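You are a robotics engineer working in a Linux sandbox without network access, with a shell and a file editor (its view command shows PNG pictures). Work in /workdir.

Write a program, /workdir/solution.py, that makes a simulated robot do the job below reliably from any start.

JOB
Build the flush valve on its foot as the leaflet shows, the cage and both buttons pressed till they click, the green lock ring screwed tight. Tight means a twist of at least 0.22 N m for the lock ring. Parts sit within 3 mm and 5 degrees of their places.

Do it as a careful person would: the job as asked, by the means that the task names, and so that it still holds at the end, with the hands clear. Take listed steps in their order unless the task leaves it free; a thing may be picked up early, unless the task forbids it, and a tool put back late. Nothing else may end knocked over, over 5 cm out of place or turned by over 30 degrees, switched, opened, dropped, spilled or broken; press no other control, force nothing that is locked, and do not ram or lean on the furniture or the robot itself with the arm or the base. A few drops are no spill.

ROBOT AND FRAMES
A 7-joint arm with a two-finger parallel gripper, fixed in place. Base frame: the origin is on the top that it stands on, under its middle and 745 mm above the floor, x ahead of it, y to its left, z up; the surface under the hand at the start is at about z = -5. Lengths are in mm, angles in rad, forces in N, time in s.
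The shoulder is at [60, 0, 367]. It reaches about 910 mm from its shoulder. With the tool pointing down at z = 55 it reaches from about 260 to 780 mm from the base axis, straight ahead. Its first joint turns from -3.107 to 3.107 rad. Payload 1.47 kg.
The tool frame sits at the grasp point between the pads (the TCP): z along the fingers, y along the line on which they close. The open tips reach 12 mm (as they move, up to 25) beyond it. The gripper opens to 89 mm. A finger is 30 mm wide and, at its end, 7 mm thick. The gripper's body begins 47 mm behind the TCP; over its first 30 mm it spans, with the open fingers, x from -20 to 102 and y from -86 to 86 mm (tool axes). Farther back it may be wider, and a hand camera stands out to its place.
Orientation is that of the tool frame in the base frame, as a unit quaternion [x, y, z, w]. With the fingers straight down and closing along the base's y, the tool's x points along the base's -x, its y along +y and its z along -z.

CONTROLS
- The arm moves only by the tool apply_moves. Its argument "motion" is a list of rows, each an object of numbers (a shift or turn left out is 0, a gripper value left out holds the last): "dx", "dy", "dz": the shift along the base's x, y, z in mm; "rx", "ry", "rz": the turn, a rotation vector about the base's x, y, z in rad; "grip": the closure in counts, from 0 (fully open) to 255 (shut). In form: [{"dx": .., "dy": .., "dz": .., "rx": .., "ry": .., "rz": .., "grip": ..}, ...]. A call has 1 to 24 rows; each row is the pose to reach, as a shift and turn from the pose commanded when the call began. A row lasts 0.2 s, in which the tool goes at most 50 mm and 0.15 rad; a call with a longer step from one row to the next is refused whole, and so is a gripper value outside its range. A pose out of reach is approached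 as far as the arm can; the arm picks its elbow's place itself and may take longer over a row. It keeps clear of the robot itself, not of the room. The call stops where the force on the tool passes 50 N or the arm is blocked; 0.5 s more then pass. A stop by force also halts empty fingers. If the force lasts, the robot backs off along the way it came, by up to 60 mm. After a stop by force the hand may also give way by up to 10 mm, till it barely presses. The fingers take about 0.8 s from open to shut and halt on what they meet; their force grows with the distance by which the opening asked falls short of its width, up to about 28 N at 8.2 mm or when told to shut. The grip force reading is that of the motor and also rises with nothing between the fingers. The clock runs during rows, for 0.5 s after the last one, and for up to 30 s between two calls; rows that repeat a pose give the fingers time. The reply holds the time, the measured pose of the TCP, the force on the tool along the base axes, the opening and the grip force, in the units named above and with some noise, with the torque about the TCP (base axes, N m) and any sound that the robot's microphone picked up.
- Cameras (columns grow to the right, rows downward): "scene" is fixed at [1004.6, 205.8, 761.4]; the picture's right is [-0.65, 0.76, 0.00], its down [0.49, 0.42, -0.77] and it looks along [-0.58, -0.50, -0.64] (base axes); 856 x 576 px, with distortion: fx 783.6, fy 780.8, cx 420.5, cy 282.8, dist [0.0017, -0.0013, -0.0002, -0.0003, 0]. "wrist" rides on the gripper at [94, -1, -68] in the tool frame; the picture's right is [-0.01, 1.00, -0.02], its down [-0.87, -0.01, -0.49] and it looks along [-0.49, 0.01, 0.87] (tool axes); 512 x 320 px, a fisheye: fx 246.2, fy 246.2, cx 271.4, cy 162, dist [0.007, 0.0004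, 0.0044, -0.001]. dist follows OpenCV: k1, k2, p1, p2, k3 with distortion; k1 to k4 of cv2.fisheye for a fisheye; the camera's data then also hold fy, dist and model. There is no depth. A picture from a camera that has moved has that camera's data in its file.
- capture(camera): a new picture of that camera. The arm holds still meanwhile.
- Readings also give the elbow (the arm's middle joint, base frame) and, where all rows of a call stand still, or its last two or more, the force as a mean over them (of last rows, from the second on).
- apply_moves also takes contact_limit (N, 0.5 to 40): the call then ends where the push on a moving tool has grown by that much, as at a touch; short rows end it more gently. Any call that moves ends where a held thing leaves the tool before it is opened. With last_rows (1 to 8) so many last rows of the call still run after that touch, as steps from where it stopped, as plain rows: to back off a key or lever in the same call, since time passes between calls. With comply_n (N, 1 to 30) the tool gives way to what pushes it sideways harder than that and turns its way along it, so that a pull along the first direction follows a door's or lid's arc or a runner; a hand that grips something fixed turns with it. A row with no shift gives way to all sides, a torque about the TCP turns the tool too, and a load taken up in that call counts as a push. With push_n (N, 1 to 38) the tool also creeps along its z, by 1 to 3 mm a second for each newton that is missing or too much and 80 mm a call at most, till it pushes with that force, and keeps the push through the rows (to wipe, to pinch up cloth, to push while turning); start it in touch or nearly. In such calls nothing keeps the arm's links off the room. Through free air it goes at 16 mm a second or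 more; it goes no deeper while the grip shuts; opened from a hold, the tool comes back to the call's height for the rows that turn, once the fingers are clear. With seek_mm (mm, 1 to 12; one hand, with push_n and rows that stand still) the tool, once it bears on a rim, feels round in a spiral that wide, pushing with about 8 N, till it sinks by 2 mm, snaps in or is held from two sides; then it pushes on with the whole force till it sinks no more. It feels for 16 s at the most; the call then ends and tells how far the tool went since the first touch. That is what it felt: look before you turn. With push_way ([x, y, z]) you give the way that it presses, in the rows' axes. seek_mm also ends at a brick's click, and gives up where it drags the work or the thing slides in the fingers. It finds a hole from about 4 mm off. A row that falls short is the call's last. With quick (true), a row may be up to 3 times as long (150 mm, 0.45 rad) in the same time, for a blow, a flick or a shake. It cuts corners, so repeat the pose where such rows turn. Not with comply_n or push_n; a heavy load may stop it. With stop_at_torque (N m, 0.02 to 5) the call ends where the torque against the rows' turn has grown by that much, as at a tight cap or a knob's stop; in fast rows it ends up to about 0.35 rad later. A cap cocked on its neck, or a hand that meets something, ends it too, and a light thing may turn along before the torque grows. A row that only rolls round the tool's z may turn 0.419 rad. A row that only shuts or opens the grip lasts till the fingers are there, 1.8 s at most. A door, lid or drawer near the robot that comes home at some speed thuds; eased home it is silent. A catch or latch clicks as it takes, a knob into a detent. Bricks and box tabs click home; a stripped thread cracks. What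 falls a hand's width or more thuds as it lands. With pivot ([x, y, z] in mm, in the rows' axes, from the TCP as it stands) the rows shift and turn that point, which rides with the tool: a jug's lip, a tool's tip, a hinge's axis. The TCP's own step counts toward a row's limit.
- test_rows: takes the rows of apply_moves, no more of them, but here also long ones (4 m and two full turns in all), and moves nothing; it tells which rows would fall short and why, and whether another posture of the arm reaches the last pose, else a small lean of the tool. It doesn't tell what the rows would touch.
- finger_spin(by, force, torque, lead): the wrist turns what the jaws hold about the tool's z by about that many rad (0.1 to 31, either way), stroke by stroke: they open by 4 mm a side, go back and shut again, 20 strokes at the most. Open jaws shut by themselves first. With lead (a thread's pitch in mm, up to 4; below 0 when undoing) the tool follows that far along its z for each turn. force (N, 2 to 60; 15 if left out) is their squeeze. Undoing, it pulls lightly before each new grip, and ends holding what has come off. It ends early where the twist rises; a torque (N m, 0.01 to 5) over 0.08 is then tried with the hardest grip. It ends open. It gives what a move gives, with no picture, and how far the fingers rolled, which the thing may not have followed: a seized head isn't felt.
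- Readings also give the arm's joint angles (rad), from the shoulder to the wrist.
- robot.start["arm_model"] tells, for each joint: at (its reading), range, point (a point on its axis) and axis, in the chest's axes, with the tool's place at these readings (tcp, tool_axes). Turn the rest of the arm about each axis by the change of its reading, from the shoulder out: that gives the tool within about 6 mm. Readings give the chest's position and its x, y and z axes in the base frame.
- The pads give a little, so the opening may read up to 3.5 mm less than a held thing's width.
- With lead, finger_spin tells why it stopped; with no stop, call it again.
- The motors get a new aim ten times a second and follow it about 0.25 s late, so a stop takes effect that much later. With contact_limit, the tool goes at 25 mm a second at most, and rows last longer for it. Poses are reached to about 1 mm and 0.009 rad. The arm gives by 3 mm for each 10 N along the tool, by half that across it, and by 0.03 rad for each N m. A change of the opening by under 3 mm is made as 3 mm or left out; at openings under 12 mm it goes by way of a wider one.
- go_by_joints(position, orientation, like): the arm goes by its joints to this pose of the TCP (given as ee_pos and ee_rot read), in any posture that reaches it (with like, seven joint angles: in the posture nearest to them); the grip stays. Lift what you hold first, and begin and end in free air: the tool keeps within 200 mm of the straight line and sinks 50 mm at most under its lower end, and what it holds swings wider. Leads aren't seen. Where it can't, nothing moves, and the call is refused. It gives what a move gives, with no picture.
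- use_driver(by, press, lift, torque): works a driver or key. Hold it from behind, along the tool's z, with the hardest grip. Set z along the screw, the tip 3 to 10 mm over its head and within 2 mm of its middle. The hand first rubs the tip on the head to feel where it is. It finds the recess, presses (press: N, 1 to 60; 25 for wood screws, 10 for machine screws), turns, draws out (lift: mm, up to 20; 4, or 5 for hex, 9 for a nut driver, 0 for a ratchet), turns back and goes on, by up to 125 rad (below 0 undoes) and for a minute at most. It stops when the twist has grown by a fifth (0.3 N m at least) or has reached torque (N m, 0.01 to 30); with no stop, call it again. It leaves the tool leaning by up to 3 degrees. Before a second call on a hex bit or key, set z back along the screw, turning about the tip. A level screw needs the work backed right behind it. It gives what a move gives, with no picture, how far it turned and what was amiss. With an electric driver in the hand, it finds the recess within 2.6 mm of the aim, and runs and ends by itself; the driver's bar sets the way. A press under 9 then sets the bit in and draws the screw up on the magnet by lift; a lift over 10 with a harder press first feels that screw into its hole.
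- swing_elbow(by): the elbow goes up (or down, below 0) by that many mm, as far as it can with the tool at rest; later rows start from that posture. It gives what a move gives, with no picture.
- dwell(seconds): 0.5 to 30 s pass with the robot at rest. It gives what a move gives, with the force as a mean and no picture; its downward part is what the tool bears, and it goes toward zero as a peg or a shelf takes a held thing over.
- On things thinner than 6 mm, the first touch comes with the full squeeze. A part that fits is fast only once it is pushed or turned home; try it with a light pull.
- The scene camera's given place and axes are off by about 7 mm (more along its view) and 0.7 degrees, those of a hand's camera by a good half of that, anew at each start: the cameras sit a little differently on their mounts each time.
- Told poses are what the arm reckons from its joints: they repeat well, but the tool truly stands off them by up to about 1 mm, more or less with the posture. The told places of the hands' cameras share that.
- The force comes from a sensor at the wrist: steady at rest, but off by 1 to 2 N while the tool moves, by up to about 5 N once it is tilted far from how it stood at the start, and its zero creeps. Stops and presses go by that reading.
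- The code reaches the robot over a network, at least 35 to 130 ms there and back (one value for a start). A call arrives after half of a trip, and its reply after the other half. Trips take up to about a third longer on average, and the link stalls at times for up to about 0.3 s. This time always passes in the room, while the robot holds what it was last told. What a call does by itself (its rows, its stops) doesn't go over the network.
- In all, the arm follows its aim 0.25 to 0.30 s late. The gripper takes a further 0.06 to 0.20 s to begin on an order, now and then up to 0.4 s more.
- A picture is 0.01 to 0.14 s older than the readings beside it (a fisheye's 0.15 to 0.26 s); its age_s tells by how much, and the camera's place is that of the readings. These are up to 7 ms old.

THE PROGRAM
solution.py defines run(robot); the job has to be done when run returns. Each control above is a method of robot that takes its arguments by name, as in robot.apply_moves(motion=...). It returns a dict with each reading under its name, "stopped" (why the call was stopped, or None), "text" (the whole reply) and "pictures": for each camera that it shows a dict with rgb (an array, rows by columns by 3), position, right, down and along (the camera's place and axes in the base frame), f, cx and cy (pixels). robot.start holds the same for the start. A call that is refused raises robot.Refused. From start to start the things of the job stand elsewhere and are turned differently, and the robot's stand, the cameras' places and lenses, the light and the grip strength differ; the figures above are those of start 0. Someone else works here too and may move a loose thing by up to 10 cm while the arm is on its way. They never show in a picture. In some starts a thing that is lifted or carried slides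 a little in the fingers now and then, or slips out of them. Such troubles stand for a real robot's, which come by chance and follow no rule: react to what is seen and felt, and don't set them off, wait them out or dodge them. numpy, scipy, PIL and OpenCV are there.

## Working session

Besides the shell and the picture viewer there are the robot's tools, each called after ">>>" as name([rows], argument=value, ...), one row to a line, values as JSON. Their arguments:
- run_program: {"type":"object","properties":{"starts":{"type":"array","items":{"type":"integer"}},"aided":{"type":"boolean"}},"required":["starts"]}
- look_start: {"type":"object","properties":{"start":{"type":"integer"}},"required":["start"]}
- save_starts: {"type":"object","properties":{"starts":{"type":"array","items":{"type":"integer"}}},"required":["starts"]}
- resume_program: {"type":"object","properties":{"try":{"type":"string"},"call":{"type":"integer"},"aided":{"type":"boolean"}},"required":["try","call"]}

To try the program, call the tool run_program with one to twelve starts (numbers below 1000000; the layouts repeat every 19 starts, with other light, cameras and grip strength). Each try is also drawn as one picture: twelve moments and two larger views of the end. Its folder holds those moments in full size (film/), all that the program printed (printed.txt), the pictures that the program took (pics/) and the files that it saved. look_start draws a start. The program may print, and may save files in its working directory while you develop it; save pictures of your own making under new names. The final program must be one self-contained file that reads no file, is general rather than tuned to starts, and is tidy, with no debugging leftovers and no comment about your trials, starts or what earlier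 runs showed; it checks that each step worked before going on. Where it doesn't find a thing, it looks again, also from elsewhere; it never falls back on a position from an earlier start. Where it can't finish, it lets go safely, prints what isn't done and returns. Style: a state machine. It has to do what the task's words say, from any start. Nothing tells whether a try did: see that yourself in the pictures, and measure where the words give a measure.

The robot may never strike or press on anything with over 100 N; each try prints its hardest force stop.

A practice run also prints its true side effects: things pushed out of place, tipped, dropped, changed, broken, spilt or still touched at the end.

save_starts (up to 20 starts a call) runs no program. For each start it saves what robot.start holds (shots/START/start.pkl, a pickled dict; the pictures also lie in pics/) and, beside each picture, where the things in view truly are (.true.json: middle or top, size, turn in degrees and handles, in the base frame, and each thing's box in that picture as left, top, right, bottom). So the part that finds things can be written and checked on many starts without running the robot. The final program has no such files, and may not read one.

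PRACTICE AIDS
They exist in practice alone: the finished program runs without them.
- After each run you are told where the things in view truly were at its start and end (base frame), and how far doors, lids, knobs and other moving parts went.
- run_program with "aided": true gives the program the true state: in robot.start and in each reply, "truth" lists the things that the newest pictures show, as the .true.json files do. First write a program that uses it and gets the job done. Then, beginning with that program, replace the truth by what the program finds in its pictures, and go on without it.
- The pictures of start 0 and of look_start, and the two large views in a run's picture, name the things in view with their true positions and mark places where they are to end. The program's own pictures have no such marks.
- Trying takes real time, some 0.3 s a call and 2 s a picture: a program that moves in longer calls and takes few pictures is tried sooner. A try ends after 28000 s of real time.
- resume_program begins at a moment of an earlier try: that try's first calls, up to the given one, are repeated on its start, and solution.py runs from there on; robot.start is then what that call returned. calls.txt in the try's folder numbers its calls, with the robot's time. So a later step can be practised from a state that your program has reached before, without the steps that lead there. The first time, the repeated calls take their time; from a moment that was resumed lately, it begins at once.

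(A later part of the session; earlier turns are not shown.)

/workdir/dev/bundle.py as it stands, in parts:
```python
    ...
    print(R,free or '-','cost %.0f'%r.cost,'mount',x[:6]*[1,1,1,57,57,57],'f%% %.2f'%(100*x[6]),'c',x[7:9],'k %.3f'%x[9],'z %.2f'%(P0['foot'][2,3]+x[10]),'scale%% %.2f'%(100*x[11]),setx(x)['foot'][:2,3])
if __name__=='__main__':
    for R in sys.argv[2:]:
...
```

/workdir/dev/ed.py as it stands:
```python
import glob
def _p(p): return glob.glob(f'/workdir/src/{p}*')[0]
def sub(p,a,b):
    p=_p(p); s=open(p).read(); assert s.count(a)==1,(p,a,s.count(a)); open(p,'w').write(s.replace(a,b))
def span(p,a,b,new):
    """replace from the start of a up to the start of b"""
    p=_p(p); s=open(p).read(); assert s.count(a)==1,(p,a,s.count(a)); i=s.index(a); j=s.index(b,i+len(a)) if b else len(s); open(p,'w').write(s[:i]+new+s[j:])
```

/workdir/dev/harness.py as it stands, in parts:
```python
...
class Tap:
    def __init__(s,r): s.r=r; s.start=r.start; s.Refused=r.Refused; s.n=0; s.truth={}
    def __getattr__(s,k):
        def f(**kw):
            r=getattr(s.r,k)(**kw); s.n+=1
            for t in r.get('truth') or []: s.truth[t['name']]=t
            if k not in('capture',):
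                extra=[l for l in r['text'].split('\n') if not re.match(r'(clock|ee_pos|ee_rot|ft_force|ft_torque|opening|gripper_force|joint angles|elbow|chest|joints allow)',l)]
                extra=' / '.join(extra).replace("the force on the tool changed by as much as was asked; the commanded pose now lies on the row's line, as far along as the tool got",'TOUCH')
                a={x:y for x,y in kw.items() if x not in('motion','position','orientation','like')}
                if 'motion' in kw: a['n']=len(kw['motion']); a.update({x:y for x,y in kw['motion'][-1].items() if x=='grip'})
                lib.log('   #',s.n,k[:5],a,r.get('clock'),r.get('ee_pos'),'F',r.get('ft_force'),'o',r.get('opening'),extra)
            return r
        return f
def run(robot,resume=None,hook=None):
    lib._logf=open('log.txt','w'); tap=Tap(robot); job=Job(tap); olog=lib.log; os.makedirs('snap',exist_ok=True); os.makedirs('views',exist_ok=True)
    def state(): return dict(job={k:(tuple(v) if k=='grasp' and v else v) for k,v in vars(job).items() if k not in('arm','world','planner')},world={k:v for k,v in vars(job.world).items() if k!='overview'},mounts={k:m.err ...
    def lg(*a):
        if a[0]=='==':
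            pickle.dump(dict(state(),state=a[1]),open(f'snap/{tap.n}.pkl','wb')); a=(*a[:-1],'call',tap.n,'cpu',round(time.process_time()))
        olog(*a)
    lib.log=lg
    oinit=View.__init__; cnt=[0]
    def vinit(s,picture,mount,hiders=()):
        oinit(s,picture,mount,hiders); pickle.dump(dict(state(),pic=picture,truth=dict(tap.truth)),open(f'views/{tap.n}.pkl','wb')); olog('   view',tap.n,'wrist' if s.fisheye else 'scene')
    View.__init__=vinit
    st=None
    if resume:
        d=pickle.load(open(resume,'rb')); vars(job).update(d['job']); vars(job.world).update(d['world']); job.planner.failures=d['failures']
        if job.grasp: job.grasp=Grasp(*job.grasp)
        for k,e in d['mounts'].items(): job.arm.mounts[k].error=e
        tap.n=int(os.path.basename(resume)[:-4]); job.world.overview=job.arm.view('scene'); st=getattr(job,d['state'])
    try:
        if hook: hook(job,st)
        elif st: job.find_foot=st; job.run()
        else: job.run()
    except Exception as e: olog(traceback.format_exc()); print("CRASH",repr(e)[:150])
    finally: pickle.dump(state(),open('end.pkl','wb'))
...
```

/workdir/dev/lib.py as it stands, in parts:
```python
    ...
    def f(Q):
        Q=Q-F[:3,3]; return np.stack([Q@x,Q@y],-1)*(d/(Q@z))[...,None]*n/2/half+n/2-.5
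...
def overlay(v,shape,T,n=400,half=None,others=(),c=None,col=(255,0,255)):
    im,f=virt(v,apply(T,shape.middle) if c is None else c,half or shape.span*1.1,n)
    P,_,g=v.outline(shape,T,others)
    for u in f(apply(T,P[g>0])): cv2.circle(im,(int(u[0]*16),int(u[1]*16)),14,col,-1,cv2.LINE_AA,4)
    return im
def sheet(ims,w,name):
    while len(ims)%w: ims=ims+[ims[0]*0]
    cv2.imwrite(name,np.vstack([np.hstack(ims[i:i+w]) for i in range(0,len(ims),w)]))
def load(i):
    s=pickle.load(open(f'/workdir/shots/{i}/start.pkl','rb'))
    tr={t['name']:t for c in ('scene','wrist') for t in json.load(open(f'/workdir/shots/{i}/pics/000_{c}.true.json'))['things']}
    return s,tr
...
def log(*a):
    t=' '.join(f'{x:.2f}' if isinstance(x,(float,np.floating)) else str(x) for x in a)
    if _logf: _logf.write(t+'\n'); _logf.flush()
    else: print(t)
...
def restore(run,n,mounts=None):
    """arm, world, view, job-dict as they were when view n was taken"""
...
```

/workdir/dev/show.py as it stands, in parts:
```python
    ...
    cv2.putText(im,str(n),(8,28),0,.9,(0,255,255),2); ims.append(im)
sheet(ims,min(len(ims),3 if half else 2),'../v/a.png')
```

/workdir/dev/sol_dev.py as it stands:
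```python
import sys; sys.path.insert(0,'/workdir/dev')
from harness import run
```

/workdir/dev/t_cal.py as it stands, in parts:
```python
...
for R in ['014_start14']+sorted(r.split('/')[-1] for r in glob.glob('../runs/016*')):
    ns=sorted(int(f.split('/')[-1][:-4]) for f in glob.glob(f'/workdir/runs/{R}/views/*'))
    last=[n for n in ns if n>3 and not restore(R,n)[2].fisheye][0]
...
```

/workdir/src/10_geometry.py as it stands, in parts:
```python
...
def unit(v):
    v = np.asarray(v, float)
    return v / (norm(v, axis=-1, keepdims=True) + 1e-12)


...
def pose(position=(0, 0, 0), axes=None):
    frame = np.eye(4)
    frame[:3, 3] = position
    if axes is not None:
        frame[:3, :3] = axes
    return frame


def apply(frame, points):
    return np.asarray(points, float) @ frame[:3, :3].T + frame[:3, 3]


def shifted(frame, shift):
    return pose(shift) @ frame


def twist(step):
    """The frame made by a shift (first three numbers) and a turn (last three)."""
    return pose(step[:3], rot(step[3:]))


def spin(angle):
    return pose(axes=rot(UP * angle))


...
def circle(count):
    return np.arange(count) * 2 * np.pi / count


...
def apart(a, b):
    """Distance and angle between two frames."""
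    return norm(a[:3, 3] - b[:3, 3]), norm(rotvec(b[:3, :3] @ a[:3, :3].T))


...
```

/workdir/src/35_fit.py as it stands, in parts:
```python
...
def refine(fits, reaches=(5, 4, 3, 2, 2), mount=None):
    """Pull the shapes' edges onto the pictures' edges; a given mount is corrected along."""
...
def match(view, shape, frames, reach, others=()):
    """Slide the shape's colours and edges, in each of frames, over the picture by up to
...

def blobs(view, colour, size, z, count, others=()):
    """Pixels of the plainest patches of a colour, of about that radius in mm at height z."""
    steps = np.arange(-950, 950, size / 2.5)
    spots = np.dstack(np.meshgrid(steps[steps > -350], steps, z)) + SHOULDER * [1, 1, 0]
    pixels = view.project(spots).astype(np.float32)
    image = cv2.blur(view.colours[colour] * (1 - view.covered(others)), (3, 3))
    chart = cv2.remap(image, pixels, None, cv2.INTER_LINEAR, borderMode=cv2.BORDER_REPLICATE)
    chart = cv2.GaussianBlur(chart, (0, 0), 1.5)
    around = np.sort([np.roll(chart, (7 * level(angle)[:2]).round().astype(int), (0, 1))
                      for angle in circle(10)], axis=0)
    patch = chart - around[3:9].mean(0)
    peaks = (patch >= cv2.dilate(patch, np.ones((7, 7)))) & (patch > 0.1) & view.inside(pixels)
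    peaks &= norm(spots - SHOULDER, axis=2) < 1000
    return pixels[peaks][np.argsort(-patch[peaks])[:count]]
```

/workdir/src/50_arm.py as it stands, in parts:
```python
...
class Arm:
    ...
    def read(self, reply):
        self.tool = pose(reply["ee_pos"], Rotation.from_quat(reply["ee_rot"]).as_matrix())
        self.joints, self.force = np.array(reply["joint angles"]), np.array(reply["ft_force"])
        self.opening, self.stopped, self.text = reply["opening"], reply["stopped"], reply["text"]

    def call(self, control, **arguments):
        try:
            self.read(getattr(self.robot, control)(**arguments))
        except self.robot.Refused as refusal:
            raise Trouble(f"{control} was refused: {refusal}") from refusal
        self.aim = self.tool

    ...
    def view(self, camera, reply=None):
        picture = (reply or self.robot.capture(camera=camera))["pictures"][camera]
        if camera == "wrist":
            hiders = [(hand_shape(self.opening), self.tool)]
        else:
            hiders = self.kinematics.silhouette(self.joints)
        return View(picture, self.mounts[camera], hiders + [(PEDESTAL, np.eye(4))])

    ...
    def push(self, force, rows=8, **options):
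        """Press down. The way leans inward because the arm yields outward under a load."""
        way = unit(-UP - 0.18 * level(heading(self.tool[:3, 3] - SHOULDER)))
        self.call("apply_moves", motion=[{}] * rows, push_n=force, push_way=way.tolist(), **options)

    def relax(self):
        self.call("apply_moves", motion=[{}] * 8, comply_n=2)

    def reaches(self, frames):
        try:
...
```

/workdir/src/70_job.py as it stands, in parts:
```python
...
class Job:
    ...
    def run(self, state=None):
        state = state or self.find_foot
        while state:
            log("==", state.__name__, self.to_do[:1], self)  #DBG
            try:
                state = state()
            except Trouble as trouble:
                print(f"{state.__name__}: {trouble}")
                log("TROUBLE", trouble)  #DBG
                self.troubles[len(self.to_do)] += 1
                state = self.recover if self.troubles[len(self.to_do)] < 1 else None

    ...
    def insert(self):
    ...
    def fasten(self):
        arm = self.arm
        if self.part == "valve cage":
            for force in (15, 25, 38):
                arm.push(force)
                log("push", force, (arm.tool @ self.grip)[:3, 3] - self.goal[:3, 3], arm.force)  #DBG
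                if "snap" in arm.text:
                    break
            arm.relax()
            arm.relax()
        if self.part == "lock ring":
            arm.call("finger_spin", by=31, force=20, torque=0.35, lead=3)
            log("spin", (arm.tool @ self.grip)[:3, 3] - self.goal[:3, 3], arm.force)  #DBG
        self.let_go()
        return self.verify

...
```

```bash
cd /workdir && cat > /tmp/e.py <<'E'
from ed import *
sub('50','''    def relax(self):
        self.call("apply_moves", motion=[{}] * 8, comply_n=2)

''','')
sub('70','''            arm.relax()
            arm.relax()
''','''            arm.push(2)
''')
E
./py /tmp/e.py; sed -i "s/if x not in('motion','position','orientation','like')/if x not in('motion','position','orientation','like','push_way')/" dev/harness.py
```

```text
(no output)
```

>>> resume_program(try="017_start7", call=106, aided=true)

```text
start 7: the program ran to its end; ended at 260 s after 19 calls; force stops 0; side effects: none; picture: runs/019_start7/film.png
truly, at the start (base frame, mm): valve seal middle [545.0, 228.0, 6.0], turned -79.0 degrees; overflow tube middle [692.0, 106.0, 51.0], turned 36.0 degrees; float middle [616.0, 293.0, 12.0], turned 37.0 degrees; button bracket middle [468.0, -50.0, 8.0], turned -146.0 degrees; valve cage middle [425.0, 145.0, 25.0], turned 137.0 degrees; lock ring middle [268.0, -53.0, 10.0], turned -108.0 degrees; full flush button middle [599.0, 128.0, 6.0], turned 161.0 degrees; half flush button middle [735.0, 275.0, 4.0], turned -27.0 degrees
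truly, at the end (base frame, mm): valve seal middle [529.0, 58.0, 38.0], turned -81.0 degrees; overflow tube middle [529.0, 58.0, 86.0], turned 39.0 degrees; button bracket middle [476.0, -58.0, 8.0], turned -150.0 degrees; valve cage middle [527.0, 60.0, 76.0], turned -134.0 degrees; lock ring middle [268.0, -53.0, 10.0], turned -108.0 degrees; full flush button middle [599.0, 128.0, 6.0], turned 161.0 degrees; half flush button middle [735.0, 275.0, 4.0], turned -27.0 degrees; leaflet middle [805.0, -56.0, 131.0], turned -126.0 degrees
carry: stopped in row 5: the held thing left the tool; the commanded pose is now the measured one
```

```bash
cd /workdir && ./lg '*'
```

```text
== fasten ['valve cage'] call 107 cpu 1
   # 108 apply {'push_n': 15, 'n': 8} 232.60 [530.1, 56.9, 129.9] F [-3.0, -0.1, 15.4] o 37.10 mean force: [-2.92, -0.14, 13.82]
push 15 [1.02 0.05 1.21] [-3.  -0.1 15.4]
   # 109 apply {'push_n': 25, 'n': 8} 234.80 [530.8, 57.1, 128.4] F [-4.2, -0.8, 25.5] o 37.10 mean force: [-4.25, -0.64, 23.81]
push 25 [ 2.32  0.55 -0.29] [-4.2 -0.8 25.5]
   # 110 apply {'push_n': 38, 'n': 8} 237.00 [529.4, 56.9, 126.9] F [-11.4, -1.9, 40.6] o 37.10 mean force: [-10.79, -1.77, 38.74] / heard: snap
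push 38 [ 0.31 -0.25 -1.79] [-11.4  -1.9  40.6]
   # 111 apply {'push_n': 2, 'n': 8} 239.20 [529.2, 56.9, 126.9] F [2.2, -0.5, 3.3] o 37.10 mean force: [1.21, -0.62, 6.03]
== verify ['valve cage'] call 113 cpu 1
verify [0.17 0.25 0.27] 0.52
== locate ['button bracket'] call 114 cpu 1
== approach ['button bracket'] call 115 cpu 1
grasp button bracket mount 54 cost 1.24 3.91 z [ 0.  0. -1.] x [-0.33  0.94  0.  ]
grasp button bracket mount 54 cost 0.00 2.68 z [ 0.  0. -1.] x [-0.33  0.94  0.  ]
== pick ['button bracket'] call 118 cpu 1
picked 53.70 [ 0.03  0.09 23.5 ] [-0.  0. -1.]
== carry ['button bracket'] call 124 cpu 1
   # 125 apply {'n': 11} 260.00 [480.1, -53.7, 203.6] F [0.2, -0.1, 0.4] o 0.00 heard: thud / stopped in row 5: the held thing left the tool
TROUBLE stopped in row 5: the held thing left the tool
```

```bash
cd /workdir && tail -3 runs/019_start7/calls.txt | cut -c1-150; sed -i 's/< 1 else None/< 3 else None/' src/70_job.py; ./rs 019_start7 114
```

```text
123 256.5 s apply_moves
124 258.5 s apply_moves
125 260.0 s apply_moves
```

>>> resume_program(try="019_start7", call=114, aided=true)

```text
start 7: the program crashed; ended at 243 s after 0 calls; force stops 0; side effects: none; picture: runs/020_start7/film.png
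truly, at the start (base frame, mm): valve seal middle [545.0, 228.0, 6.0], turned -79.0 degrees; overflow tube middle [692.0, 106.0, 51.0], turned 36.0 degrees; float middle [616.0, 293.0, 12.0], turned 37.0 degrees; button bracket middle [468.0, -50.0, 8.0], turned -146.0 degrees; valve cage middle [425.0, 145.0, 25.0], turned 137.0 degrees; lock ring middle [268.0, -53.0, 10.0], turned -108.0 degrees; full flush button middle [599.0, 128.0, 6.0], turned 161.0 degrees; half flush button middle [735.0, 275.0, 4.0], turned -27.0 degrees
truly, at the end (base frame, mm): valve seal middle [529.0, 58.0, 38.0], turned -81.0 degrees; overflow tube middle [529.0, 58.0, 86.0], turned 39.0 degrees; button bracket middle [468.0, -50.0, 8.0], turned -146.0 degrees; valve cage middle [527.0, 60.0, 76.0], turned -134.0 degrees; lock ring middle [268.0, -53.0, 10.0], turned -108.0 degrees; full flush button middle [599.0, 128.0, 6.0], turned 161.0 degrees; half flush button middle [735.0, 275.0, 4.0], turned -27.0 degrees; leaflet middle [805.0, -56.0, 131.0], turned -126.0 degrees; button stand middle [789.0, 239.0, 11.0], turned -142.0 degrees
Traceback (most recent call last):
  File "solution.py", line 3, in run
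    def run(robot): harness.run(robot,'/workdir/runs/019_start7/snap/114.pkl')
                    ~~~~~~~~~~~^^^^^^^^^^^^^^^^^^^^^^^^^^^^^^^^^^^^^^^^^^^^^^^
  File "/workdir/dev/harness.py", line 32, in run
    d=pickle.load(open(resume,'rb')); vars(job).update(d['job']); vars(job.world).update(d['world']); job.planner.failures=d['failures']
TypeError: Tap.__getattr__.<locals>.f() takes 0 positional arguments but 1 was given
```

```bash
cd /workdir && ./lg '*'
```

```text
(no output)
```

```bash
cd /workdir && python3 - <<'E'
p='dev/harness.py'; s=open(p).read()
s=s.replace("    def __getattr__(s,k):\n","    def __getattr__(s,k):\n        if k.startswith('__'): raise AttributeError(k)\n")
s=s.replace("vars(job).update(d['job']);","d['job'].pop('find_foot',0); vars(job).update(d['job']);")
s=s.replace("elif st: job.find_foot=st; job.run()","elif st: job.run(st)")
open(p,'w').write(s)
E
```

```text
(no output)
```

>>> resume_program(try="019_start7", call=114, aided=true)

```text
start 7: the program ran to its end; ended at 538 s after 119 calls; force stops 0; side effects: none; picture: runs/021_start7/film.png
truly, at the start (base frame, mm): valve seal middle [545.0, 228.0, 6.0], turned -79.0 degrees; overflow tube middle [692.0, 106.0, 51.0], turned 36.0 degrees; float middle [616.0, 293.0, 12.0], turned 37.0 degrees; button bracket middle [468.0, -50.0, 8.0], turned -146.0 degrees; valve cage middle [425.0, 145.0, 25.0], turned 137.0 degrees; lock ring middle [268.0, -53.0, 10.0], turned -108.0 degrees; full flush button middle [599.0, 128.0, 6.0], turned 161.0 degrees; half flush button middle [735.0, 275.0, 4.0], turned -27.0 degrees
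truly, at the end (base frame, mm): valve seal middle [529.0, 58.0, 38.0], turned -81.0 degrees; overflow tube middle [529.0, 58.0, 86.0], turned 39.0 degrees; button bracket middle [521.0, 66.0, 112.0], turned -135.0 degrees; valve cage middle [527.0, 60.0, 76.0], turned -134.0 degrees; lock ring middle [530.0, 58.0, 123.0], turned -107.0 degrees; full flush button middle [507.0, 96.0, 139.0], turned 55.0 degrees; half flush button middle [490.0, 80.0, 139.0], turned -37.0 degrees; button stand middle [789.0, 239.0, 11.0], turned -142.0 degrees; leaflet middle [805.0, -56.0, 131.0], turned -126.0 degrees
pick: stopped in row 6: the held thing left the tool; the commanded pose is now the measured one
carry: stopped in row 5: the held thing left the tool; the commanded pose is now the measured one
```

```bash
cd /workdir && ./lg '*'
```

```text
== locate ['button bracket'] call 115 cpu 0
== approach ['button bracket'] call 116 cpu 1
grasp button bracket mount 54 cost 1.24 3.91 z [ 0.  0. -1.] x [-0.33  0.94  0.  ]
grasp button bracket mount 54 cost 0.00 2.67 z [ 0.  0. -1.] x [-0.33  0.94  0.  ]
== pick ['button bracket'] call 119 cpu 1
picked 53.70 [-0.27  0.39 23.5 ] [ 0. -0. -1.]
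   # 125 apply {'n': 7} 258.20 [474.6, -61.5, 90.0] F [0.4, -0.4, 0.2] o 0.00 stopped in row 6: the held thing left the tool
TROUBLE stopped in row 6: the held thing left the tool
== recover ['button bracket'] call 125 cpu 1
== locate ['button bracket'] call 127 cpu 1
== approach ['button bracket'] call 128 cpu 3
grasp button bracket mount 54 cost 0.07 2.74 z [ 0.  0. -1.] x [-0.3   0.95  0.  ]
grasp button bracket mount 54 cost 0.01 2.68 z [ 0.  0. -1.] x [-0.31  0.95  0.  ]
== pick ['button bracket'] call 131 cpu 3
picked 53.70 [-0.13 -0.65 23.6 ] [ 0. -0. -1.]
== carry ['button bracket'] call 137 cpu 3
== insert ['button bracket'] call 138 cpu 3
in hand [ 0.77  0.78 -1.42 -0.24 -0.66 -0.27] 0.80
in hand [ 0.54  0.68 -0.97 -0.08 -0.49 -0.25] 0.74
foot seen [-1.45  0.32  0.  ] 0.40
feel [0.25 0.23 1.38] [ 0.2 -0.3  0.7]
== fasten ['button bracket'] call 141 cpu 3
== verify ['button bracket'] call 143 cpu 3
verify [0.31 0.46 0.63] 0.78
== locate ['lock ring'] call 144 cpu 3
== approach ['lock ring'] call 145 cpu 4
grasp lock ring fetch 49 cost 9.06 9.24 z [-0.39 -0.   -0.92] x [ 0.92  0.   -0.39]
grasp lock ring fetch 49 cost 7.60 7.78 z [-0.39 -0.   -0.92] x [ 0.92  0.   -0.39]
== pick ['lock ring'] call 149 cpu 4
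picked 49.60 [16.54 -0.07 34.15] [-0.39 -0.   -0.92]
== carry ['lock ring'] call 155 cpu 4
== set_down ['lock ring'] call 156 cpu 4
in hand [ 1.07 -0.14 -1.31 -0.22  2.03  0.1 ] 0.72
in hand [-0.14 -0.28 -0.76 -0.    0.02  0.15] 0.75
foot seen [ 0.25 -0.73 -0.  ] 0.36
down [0.74 0.21 1.28]
== approach ['lock ring'] call 161 cpu 4
grasp lock ring mount 49 cost 1.23 2.22 z [ 0.  0. -1.] x [ 0.97 -0.26  0.  ]
grasp lock ring mount 49 cost 0.00 0.99 z [ 0.  0. -1.] x [ 0.97 -0.26  0.  ]
== pick ['lock ring'] call 164 cpu 5
picked 50.00 [ 0.3  -0.02 33.52] [-0.01  0.   -1.  ]
== carry ['lock ring'] call 170 cpu 5
== insert ['lock ring'] call 171 cpu 5
in hand [ 0.53 -0.33 -1.35  0.08 -0.84  0.  ] 0.79
in hand [-0.12 -0.38 -0.67  0.   -0.38 -0.06] 0.69
foot seen [-0.18 -0.01  0.  ] 0.47
feel [ 0.21  0.19 18.05] [0.2 0.  0.1]
   # 175 apply {'push_n': 10, 'seek_mm': 4, 'n': 3} 342.10 [528.3, 57.6, 150.0] F [1.0, 0.0, 0.7] o 50.00 mean force: [-1.31, -0.3, 6.24] / went: [-2.1, 0.5, -10.1] / stopped in row 3: SANK
seek [-0.89  0.59  7.45] [1.  0.  0.7]
== fasten ['lock ring'] call 175 cpu 5
   # 176 finge {'by': 31, 'force': 20, 'torque': 0.35, 'lead': 3} 407.00 [529.3, 57.5, 145.0] F [0.1, -0.2, 0.1] o 74.10 mean force: [0.13, -0.16, 0.13] / fingers rolled: 18.85 / strokes: 7
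spin [-0.32 -0.14  2.45] [ 0.1 -0.2  0.1]
== verify ['lock ring'] call 178 cpu 5
verify [-0.    0.1   1.62] 0.93
== locate ['half flush button'] call 179 cpu 5
== approach ['half flush button'] call 180 cpu 5
grasp half flush button fetch 15.60 cost 8.11 8.60 z [ 0.05  0.48 -0.88] x [0.09 0.87 0.48]
grasp half flush button fetch 15.60 cost 6.51 7.00 z [ 0.06  0.48 -0.88] x [0.1  0.87 0.48]
== pick ['half flush button'] call 185 cpu 6
picked 15.60 [-61.74  -0.06  -3.09] [ 0.91 -0.    0.4 ]
== carry ['half flush button'] call 191 cpu 6
   # 192 apply {'n': 8} 437.10 [596.9, 306.6, 79.5] F [0.6, 0.2, 0.2] o 0.00 stopped in row 5: the held thing left the tool
TROUBLE stopped in row 5: the held thing left the tool
== recover ['half flush button'] call 192 cpu 7
== locate ['half flush button'] call 194 cpu 7
== approach ['half flush button'] call 195 cpu 7
grasp half flush button mount 15.60 cost 1.63 3.73 z [ 0.38 -0.45 -0.81] x [-0.52  0.62 -0.59]
grasp half flush button mount 15.60 cost 0.08 2.19 z [ 0.38 -0.44 -0.81] x [-0.53  0.62 -0.59]
== pick ['half flush button'] call 198 cpu 8
picked 16.00 [-34.51   0.4   57.54] [ 0.76 -0.   -0.65]
== carry ['half flush button'] call 204 cpu 8
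== insert ['half flush button'] call 206 cpu 8
in hand [-2.08 -0.13  1.2   0.04 -0.97  0.04] 0.61
in hand [-1.06  0.13  0.01 -0.   -0.02 -0.17] 0.67
foot seen [-2.78 -0.18 -0.  ] 0.40
feel [ 0.62 -0.16 14.2 ] [ 0.4 -0.4  0.5]
   # 210 apply {'push_n': 10, 'seek_mm': 4, 'n': 3} 484.60 [482.9, 97.9, 166.9] F [1.8, 0.5, 0.4] o 15.60 mean force: [0.08, 0.29, 7.34] / went: [-1.8, -1.6, -3.9] / heard: snap / stopped in row 3: SANK
seek [-0.78 -1.06 -2.2 ] [1.8 0.5 0.4]
== fasten ['half flush button'] call 210 cpu 8
== verify ['half flush button'] call 212 cpu 8
verify [ 0.86  0.74 -0.44] 0.58
== locate ['full flush button'] call 213 cpu 8
== approach ['full flush button'] call 214 cpu 9
grasp full flush button mount 21.80 cost 2.70 6.53 z [-0.29 -0.23 -0.93] x [ 0.73  0.58 -0.37]
grasp full flush button mount 21.80 cost 0.83 4.66 z [-0.29 -0.23 -0.93] x [ 0.73  0.57 -0.37]
== pick ['full flush button'] call 218 cpu 11
picked 21.80 [-43.24   0.44  45.51] [ 0.87 -0.01 -0.49]
== carry ['full flush button'] call 224 cpu 11
== insert ['full flush button'] call 226 cpu 11
in hand [-2.52 -0.16  2.12  0.06 -1.89  0.11] 0.67
in hand [-0.29  0.29 -0.    0.   -0.23  0.93] 0.62
foot seen [-2.71 -0.65 -0.  ] 0.42
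feel [ 0.12  0.41 15.8 ] [0.9 0.1 0.6]
   # 230 apply {'push_n': 10, 'seek_mm': 4, 'n': 3} 535.10 [513.5, 111.8, 164.6] F [2.4, -0.4, 1.3] o 21.80 mean force: [1.61, 0.28, 7.7] / went: [-1.8, -0.4, -2.2] / heard: snap / stopped in row 3: SANK
seek [-0.78  0.11 -0.3 ] [ 2.4 -0.4  1.3]
== fasten ['full flush button'] call 230 cpu 11
== verify ['full flush button'] call 232 cpu 11
verify [ 1.83 -0.03  1.27] 0.82
```

View /workdir/runs/021_start7/film.png

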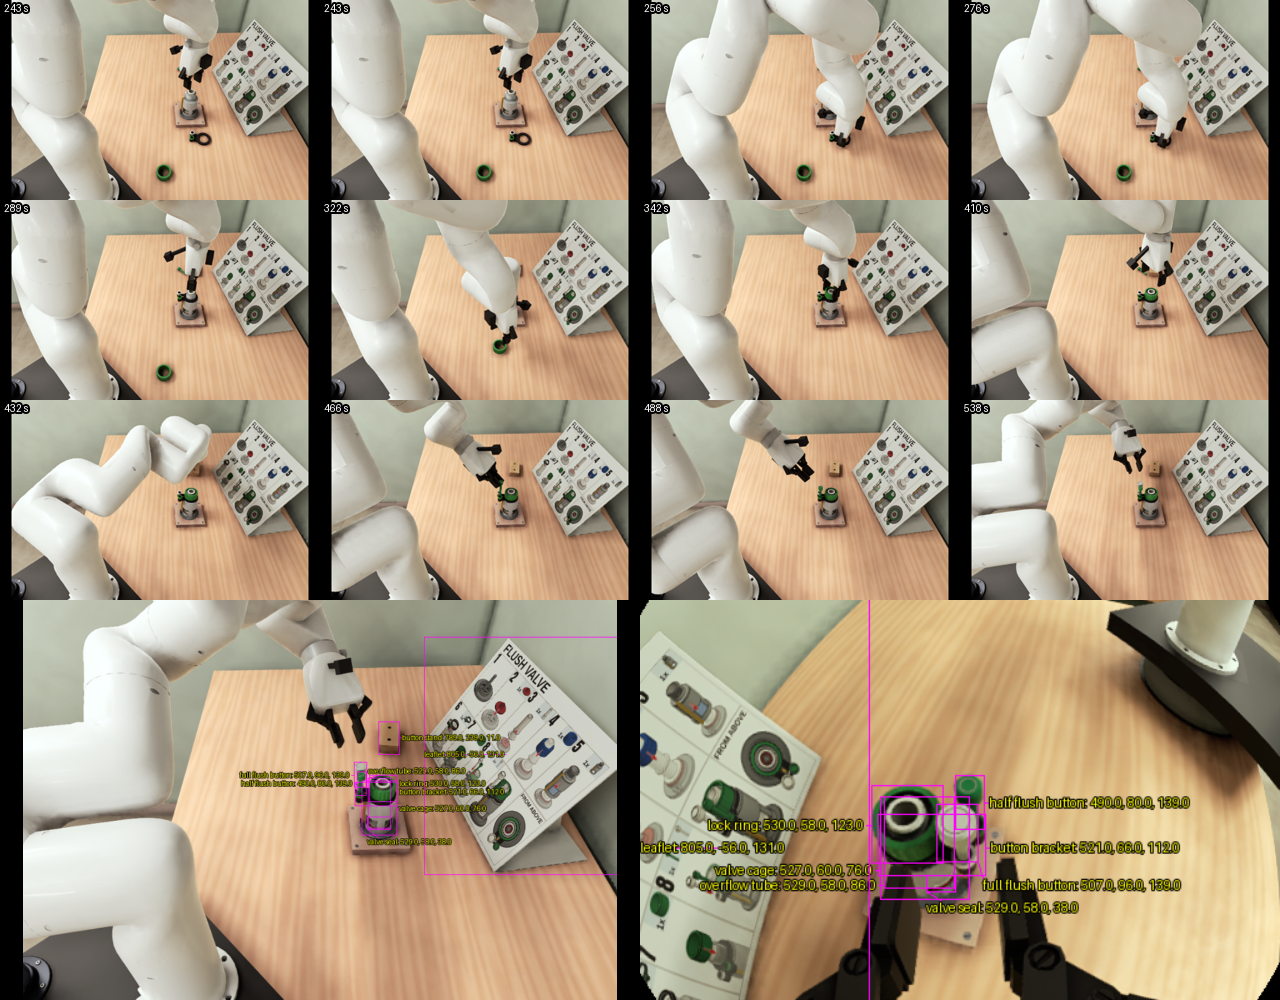

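```bash
cd /workdir
cat > solution.py <<'E'
import sys; sys.path.insert(0,'/workdir/dev')
import harness,lib
def hook(job,st):
    a=job.arm
    for k in range(3):
        a.call("finger_spin", by=31, force=20, torque=0.35, lead=2); a.view('scene'); lib.log(a.text,a.stopped,a.robot.truth.get('lock ring'))
def run(robot): harness.run(robot,'/workdir/runs/021_start7/snap/175.pkl',hook)
E
```

```text
(no output)
```

>>> resume_program(try="021_start7", call=175, aided=true)

```text
start 7: the program ran to its end; ended at 361 s after 7 calls; force stops 1, the hardest at 50 N; side effects: fv tube is still touched; picture: runs/022_start7/film.png
truly, at the start (base frame, mm): valve seal middle [545.0, 228.0, 6.0], turned -79.0 degrees; overflow tube middle [692.0, 106.0, 51.0], turned 36.0 degrees; float middle [616.0, 293.0, 12.0], turned 37.0 degrees; button bracket middle [468.0, -50.0, 8.0], turned -146.0 degrees; valve cage middle [425.0, 145.0, 25.0], turned 137.0 degrees; lock ring middle [268.0, -53.0, 10.0], turned -108.0 degrees; full flush button middle [599.0, 128.0, 6.0], turned 161.0 degrees; half flush button middle [735.0, 275.0, 4.0], turned -27.0 degrees
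truly, at the end (base frame, mm): valve seal middle [529.0, 58.0, 38.0], turned -81.0 degrees; overflow tube middle [529.0, 58.0, 86.0], turned 39.0 degrees; button bracket middle [494.0, -77.0, 8.0], turned -117.0 degrees; valve cage middle [527.0, 60.0, 76.0], turned -134.0 degrees; lock ring middle [268.0, -53.0, 10.0], turned -108.0 degrees; full flush button middle [599.0, 128.0, 6.0], turned 161.0 degrees; half flush button middle [735.0, 275.0, 4.0], turned -27.0 degrees; leaflet middle [805.0, -56.0, 131.0], turned -126.0 degrees; button stand middle [789.0, 239.0, 11.0], turned -142.0 degrees
```

```bash
cd /workdir && ./lg '*' | grep -v -E '^(chest|elbow|ee_rot)'
```

```text
   # 177 finge {'by': 31, 'force': 20, 'torque': 0.35, 'lead': 2} 357.00 [527.0, 59.1, 162.7] F [0.1, -0.1, 0.7] o 0.00 mean force: [0.63, -0.46, 1.88] / stops so far: 1, the hardest at 50 N / fingers rolled: 0.0 / strokes: 0 / stopped: the jaws are shut, and 
clock: 357.0
ee_pos: [527.0, 59.1, 162.7]
ft_force: [0.1, -0.1, 0.7]
mean force: [0.63, -0.46, 1.88]
ft_torque: [-0.04, 0.05, 0.0]
opening: 0.0
gripper_force: 22.8
joint angles: [-0.098, 0.271, 0.223, 2.231, -0.094, 0.651, 0.417]
stops so far: 1, the hardest at 50 N
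fingers rolled: 0.0
strokes: 0
stopped: the jaws are shut, and hold nothing the jaws are shut, and hold nothing {'name': 'lock ring', 'centre': [268.0, -53.0, 10.0], 'size': [50.0, 50.0, 24.0], 'yaw': -108.0, 'tilt': 0, 'foot_top_z': [-2.0, 22.0]}
   # 179 finge {'by': 31, 'force': 20, 'torque': 0.35, 'lead': 2} 359.20 [527.1, 59.1, 162.6] F [0.2, 0.1, 0.3] o 0.00 mean force: [0.24, 0.05, 0.34] / stops so far: 1, the hardest at 50 N / fingers rolled: 0.0 / strokes: 0 / stopped: the jaws are shut, and ho
clock: 359.2
ee_pos: [527.1, 59.1, 162.6]
ft_force: [0.2, 0.1, 0.3]
mean force: [0.24, 0.05, 0.34]
ft_torque: [-0.03, 0.03, 0.01]
opening: 0.0
gripper_force: 21.7
joint angles: [-0.098, 0.271, 0.223, 2.231, -0.094, 0.651, 0.417]
stops so far: 1, the hardest at 50 N
fingers rolled: 0.0
strokes: 0
stopped: the jaws are shut, and hold nothing the jaws are shut, and hold nothing {'name': 'lock ring', 'centre': [268.0, -53.0, 10.0], 'size': [50.0, 50.0, 24.0], 'yaw': -108.0, 'tilt': 0, 'foot_top_z': [-2.0, 22.0]}
   # 181 finge {'by': 31, 'force': 20, 'torque': 0.35, 'lead': 2} 361.40 [527.1, 59.1, 162.6] F [0.3, 0.1, 0.4] o 0.00 mean force: [0.3, 0.03, 0.28] / stops so far: 1, the hardest at 50 N / fingers rolled: 0.0 / strokes: 0 / stopped: the jaws are shut, and hol
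clock: 361.4
ee_pos: [527.1, 59.1, 162.6]
ft_force: [0.3, 0.1, 0.4]
mean force: [0.3, 0.03, 0.28]
ft_torque: [-0.03, 0.04, 0.0]
opening: 0.0
gripper_force: 22.4
joint angles: [-0.098, 0.271, 0.223, 2.231, -0.094, 0.651, 0.417]
stops so far: 1, the hardest at 50 N
fingers rolled: 0.0
strokes: 0
stopped: the jaws are shut, and hold nothing the jaws are shut, and hold nothing {'name': 'lock ring', 'centre': [268.0, -53.0, 10.0], 'size': [50.0, 50.0, 24.0], 'yaw': -108.0, 'tilt': 0, 'foot_top_z': [-2.0, 22.0]}
```

```bash
cd /workdir && cp dev/sol_dev.py solution.py; cat > dev/inhand.py <<'E'
from lib import *
def cases(runs):
    for R in runs:
        for n in sorted(int(f.split('/')[-1][:-4]) for f in glob.glob(f'/workdir/runs/{R}/views/*')):
            d=pickle.load(open(f'/workdir/runs/{R}/views/{n}.pkl','rb'))
            if d['job']['grip'] is not None and d['pic'].get('model')=='fisheye': yield (R,n,*restore(R,n))
if __name__=='__main__':
    import harness
    ims=[]
    for R,n,a,w,v,d in cases(sys.argv[1:]):
        im=overlay(v,SHAPES[d['job']['to_do'][0]],a.tool@d['job']['grip'],300,half=60); cv2.putText(im,f'{R[:3]} {n}',(5,20),0,.6,(0,255,255),2); ims.append(im)
    sheet(ims,5,'../v/a.png')
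E
./py inhand.py 014_start14 017_start7 021_start7
```

```text
(no output)
```

View /workdir/v/a.png

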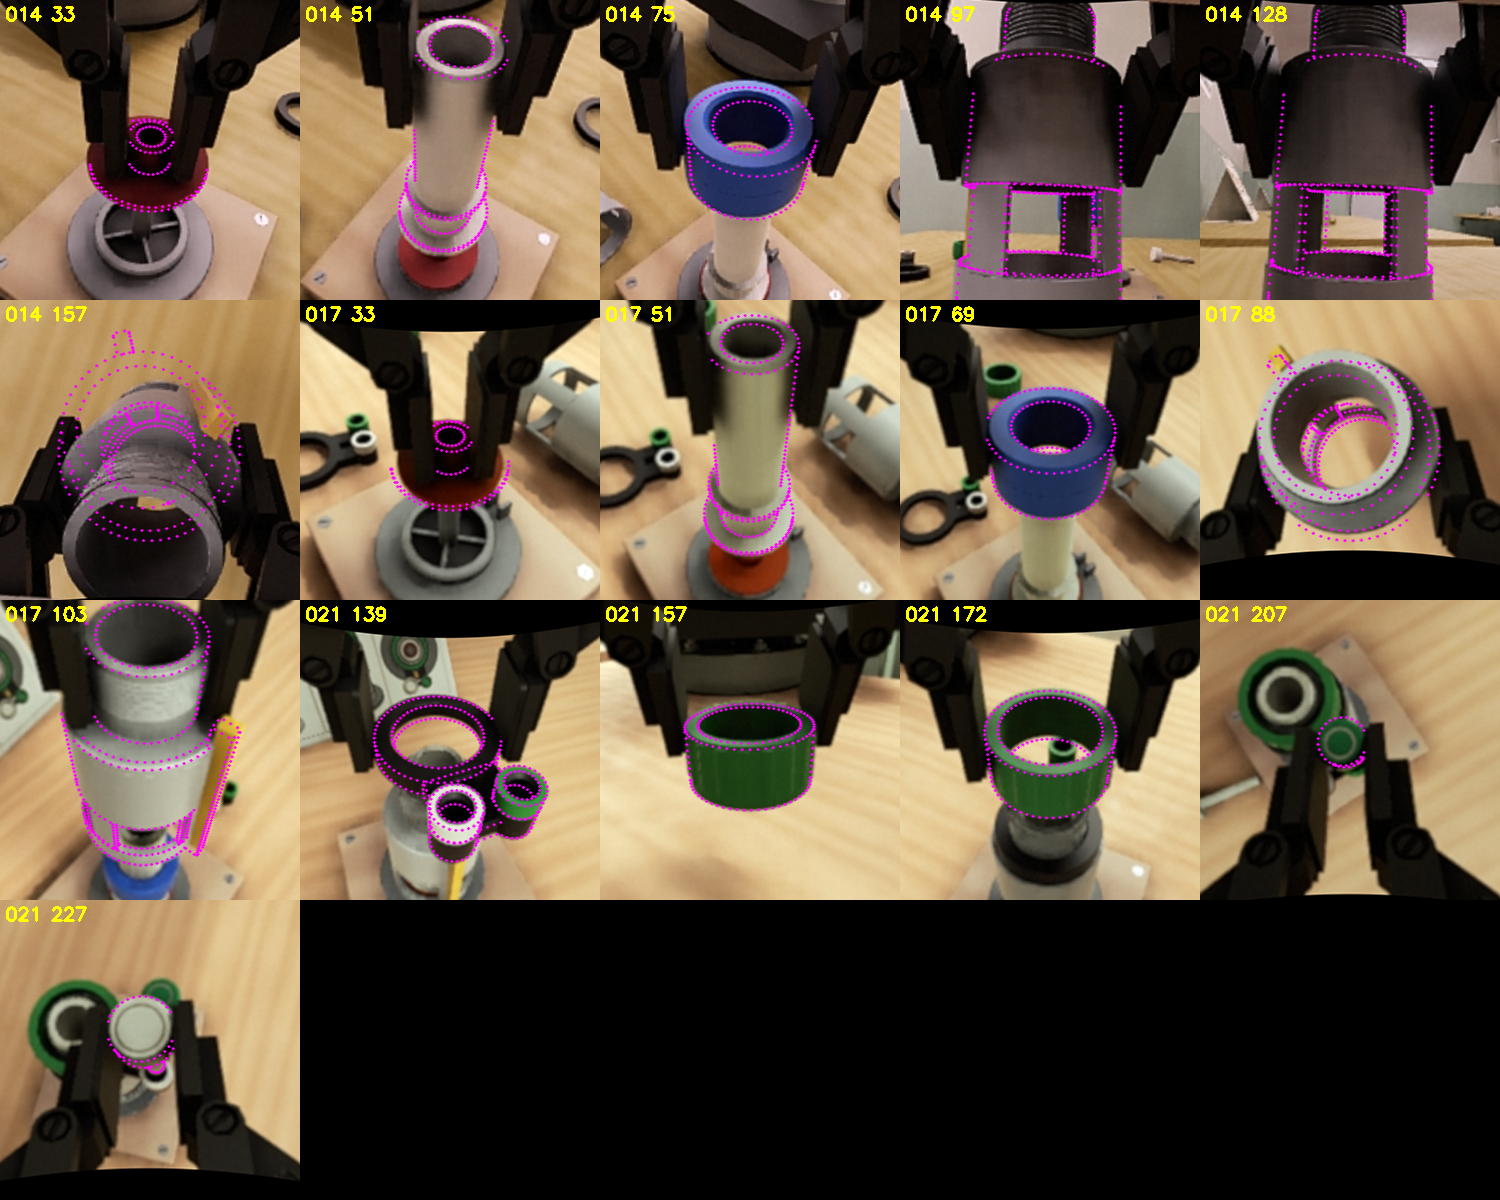

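```bash
cd /workdir && cat > /tmp/e.py <<'E'
from ed import *
sub('35','''def blobs(''','''def find_in_hand(view, name, tool, expected):
    """The best fit of a held part, which may have slid or turned between the pads."""
    shape, across = SHAPES[name], tool[:3, 1]

    def fitted(frame, slack, reaches):
        axis = frame[:3, 2]
        side = unit(np.cross(across, axis))
        fit = Fit(shape, frame, [view], [*slack, 0.1 * (name in KEYED)],
                  np.c_[side, np.cross(axis, side), axis])
        refine([fit], reaches)
        return fit

    plain = fitted(expected, [0.15, 0.15, 0.05, 0, 0.001], (5, 4, 3, 2, 2))
    frames = [plain.frame]
    if plain.support < 0.6:
        pads, found = pose(apply(tool, 16 * UP)), []
        for angle in np.arange(-6, 7) * 0.09:
            frame = pads @ pose(axes=rot(across * angle)) @ inv(pads) @ expected
            found.append(match(view, shape, [shifted(frame, -sag * UP) for sag in (0, 8)], 20))
        frames += [frame for _, frame in sorted(found, key=lambda item: -item[0])[:4]]
        if name == "valve cage":
            frames += [match(view, shape, [frame @ spin(a) for a in circle(24)], 4)[1]
                       for frame in frames[:3]]
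    loose = max((fitted(frame, [6, 2, 6, 0.005, 0.2], (9, 7, 5, 4, 3, 2, 2)) for frame in frames),
                key=lambda fit: fit.support)
    log("in hand", plain.support, plain.moved * [1, 1, 1, 57, 57, 57], "loose", loose.support, np.array(apart(loose.frame, expected)) * [1, 57])  #DBG
    return loose if loose.support > 1.2 * plain.support + 0.06 else plain


def blobs(''')
E
./py /tmp/e.py; cat > dev/t_hand.py <<'E'
from inhand import *
import harness,lib
rng=np.random.default_rng(0); ims=[]; olog=lib.log
for R,n,a,w,v,d in cases(sys.argv[1:]):
    name=d['job']['to_do'][0]; t=time.time(); print(R[:3],n,name[-9:],end=' '); lib.log=olog
    f=find_in_hand(v,name,a.tool,a.tool@d['job']['grip']); t=time.time()-t; lib.log=lambda *a:0
    ims.append(overlay(v,SHAPES[name],f.frame,300,half=60)); out=[]
    for k in range(5):
        P=a.tool@pose(16*UP); e=P@twist([rng.uniform(-4,4),0,0,0,rng.uniform(-.35,.35),0])@inv(P); g=find_in_hand(v,name,a.tool,shifted(e@f.frame,rng.uniform(0,8)*UP))
        out.append('%.1f/%.0f/%.2f'%(norm((g.frame-f.frame)[:2,3]),57*norm((g.frame-f.frame)[:3,2]),g.support))
    print('     %.1fs'%t,*out)
sheet(ims,5,'../v/a.png')
E
./py t_hand.py 014_start14 017_start7 021_start7
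```

```text
014 33 alve seal in hand 0.46 [-0.01  0.04  0.   -0.    0.   -0.  ] loose 0.71 [4.16 2.12]
     0.3s 0.2/3/0.72 0.2/3/0.72 0.1/3/0.73 0.1/3/0.71 0.1/3/0.71
014 51 flow tube in hand 0.46 [-0.17  0.17 -0.02 -0.   -0.01 -0.  ] loose 0.57 [2.42 1.24]
     0.3s 2.2/1/0.56 2.2/1/0.57 2.2/1/0.57 2.3/1/0.57 2.2/1/0.56
014 75 float in hand 0.26 [ 0.18  0.24  0.01  0.    0.   -0.  ] loose 0.85 [4.66 1.19]
     0.3s 0.0/0/0.85 0.0/0/0.85 0.0/0/0.85 0.0/0/0.85 0.0/0/0.85
014 97 alve cage in hand 0.38 [-0.09  0.    0.01  0.    0.01  3.3 ] loose 0.70 [4.09 3.16]
     0.6s 0.0/0/0.70 11.5/18/0.26 2.6/11/0.41 3.1/4/0.41 0.1/0/0.69
014 128 alve cage in hand 0.32 [-0.1  -0.08  0.02  0.    0.01  0.63] loose 0.76 [4.4  0.77]
     0.6s 0.4/3/0.57 0.0/0/0.72 7.3/12/0.32 3.4/8/0.34 7.3/12/0.32
014 157 alve cage in hand 0.08 [-0.01  0.02 -0.   -0.   -0.   -0.34] loose 0.47 [ 21.03 118.36]
     1.2s 0.3/0/0.48 0.3/0/0.47 0.3/0/0.47 0.3/0/0.46 0.3/0/0.48
017 33 alve seal in hand 0.30 [ 0.19 -0.01  0.02 -0.   -0.    0.  ] loose 0.47 [6.16 0.64]
     0.3s 6.0/8/0.60 0.8/0/0.47 0.7/0/0.46 2.3/1/0.44 0.3/0/0.47
017 51 flow tube in hand 0.43 [-0.1  -0.22  0.   -0.    0.02  0.  ] loose 0.46 [3.22 2.83]
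     0.3s 1.3/1/0.52 0.6/4/0.46 0.7/4/0.46 1.3/1/0.53 0.6/4/0.44
017 69 float in hand 0.70 [ 0.23 -0.18  0.02 -0.   -0.01  0.  ] loose 0.76 [1.21 1.48]
     0.0s 0.9/1/0.77 0.9/1/0.77 0.9/2/0.77 1.0/1/0.78 0.9/1/0.77
017 88 alve cage in hand 0.25 [-0.27 -0.27  0.01  0.    0.01 -2.46] loose 0.71 [ 2.   88.19]
     1.2s 0.1/0/0.71 0.1/0/0.71 0.1/0/0.71 0.0/0/0.71 0.0/0/0.71
017 103 alve cage in hand 0.56 [ 0.05 -0.2   0.02  0.    0.03  4.28] loose 0.57 [0.81 3.79]
     1.2s 0.6/0/0.56 0.6/0/0.57 0.6/0/0.56 0.6/0/0.56 0.6/0/0.56
021 139 n bracket in hand 0.62 [-0.08  0.18  0.03 -0.   -0.02 -0.19] loose 0.81 [1.78 0.76]
     0.0s 0.9/1/0.81 0.9/1/0.81 0.8/1/0.81 0.8/1/0.81 0.9/1/0.81
021 157 lock ring in hand 0.40 [ 0.07 -0.16  0.03  0.    0.01  0.  ] loose 0.84 [2.47 0.29]
     0.3s 0.0/0/0.83 0.0/0/0.83 0.1/2/0.71 0.1/2/0.69 0.1/0/0.83
021 172 lock ring in hand 0.57 [ 0.18 -0.23  0.04  0.   -0.    0.  ] loose 0.79 [1.36 0.91]
     0.3s 0.1/0/0.79 0.1/0/0.79 0.1/0/0.78 0.1/0/0.79 0.1/0/0.79
021 207 sh button in hand 0.53 [ 0.    0.04 -0.   -0.   -0.   -0.  ] loose 0.73 [19.04  0.62]
     0.2s 7.3/4/0.48 0.5/0/0.74 2.6/2/0.78 0.6/0/0.76 2.8/1/0.64
021 227 sh button in hand 0.48 [ 0.    0.08  0.   -0.   -0.01 -0.  ] loose 0.89 [26.42 20.59]
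     0.2s 0.1/0/0.87 0.1/0/0.90 0.9/1/0.90 0.1/0/0.90 0.2/0/0.90
```

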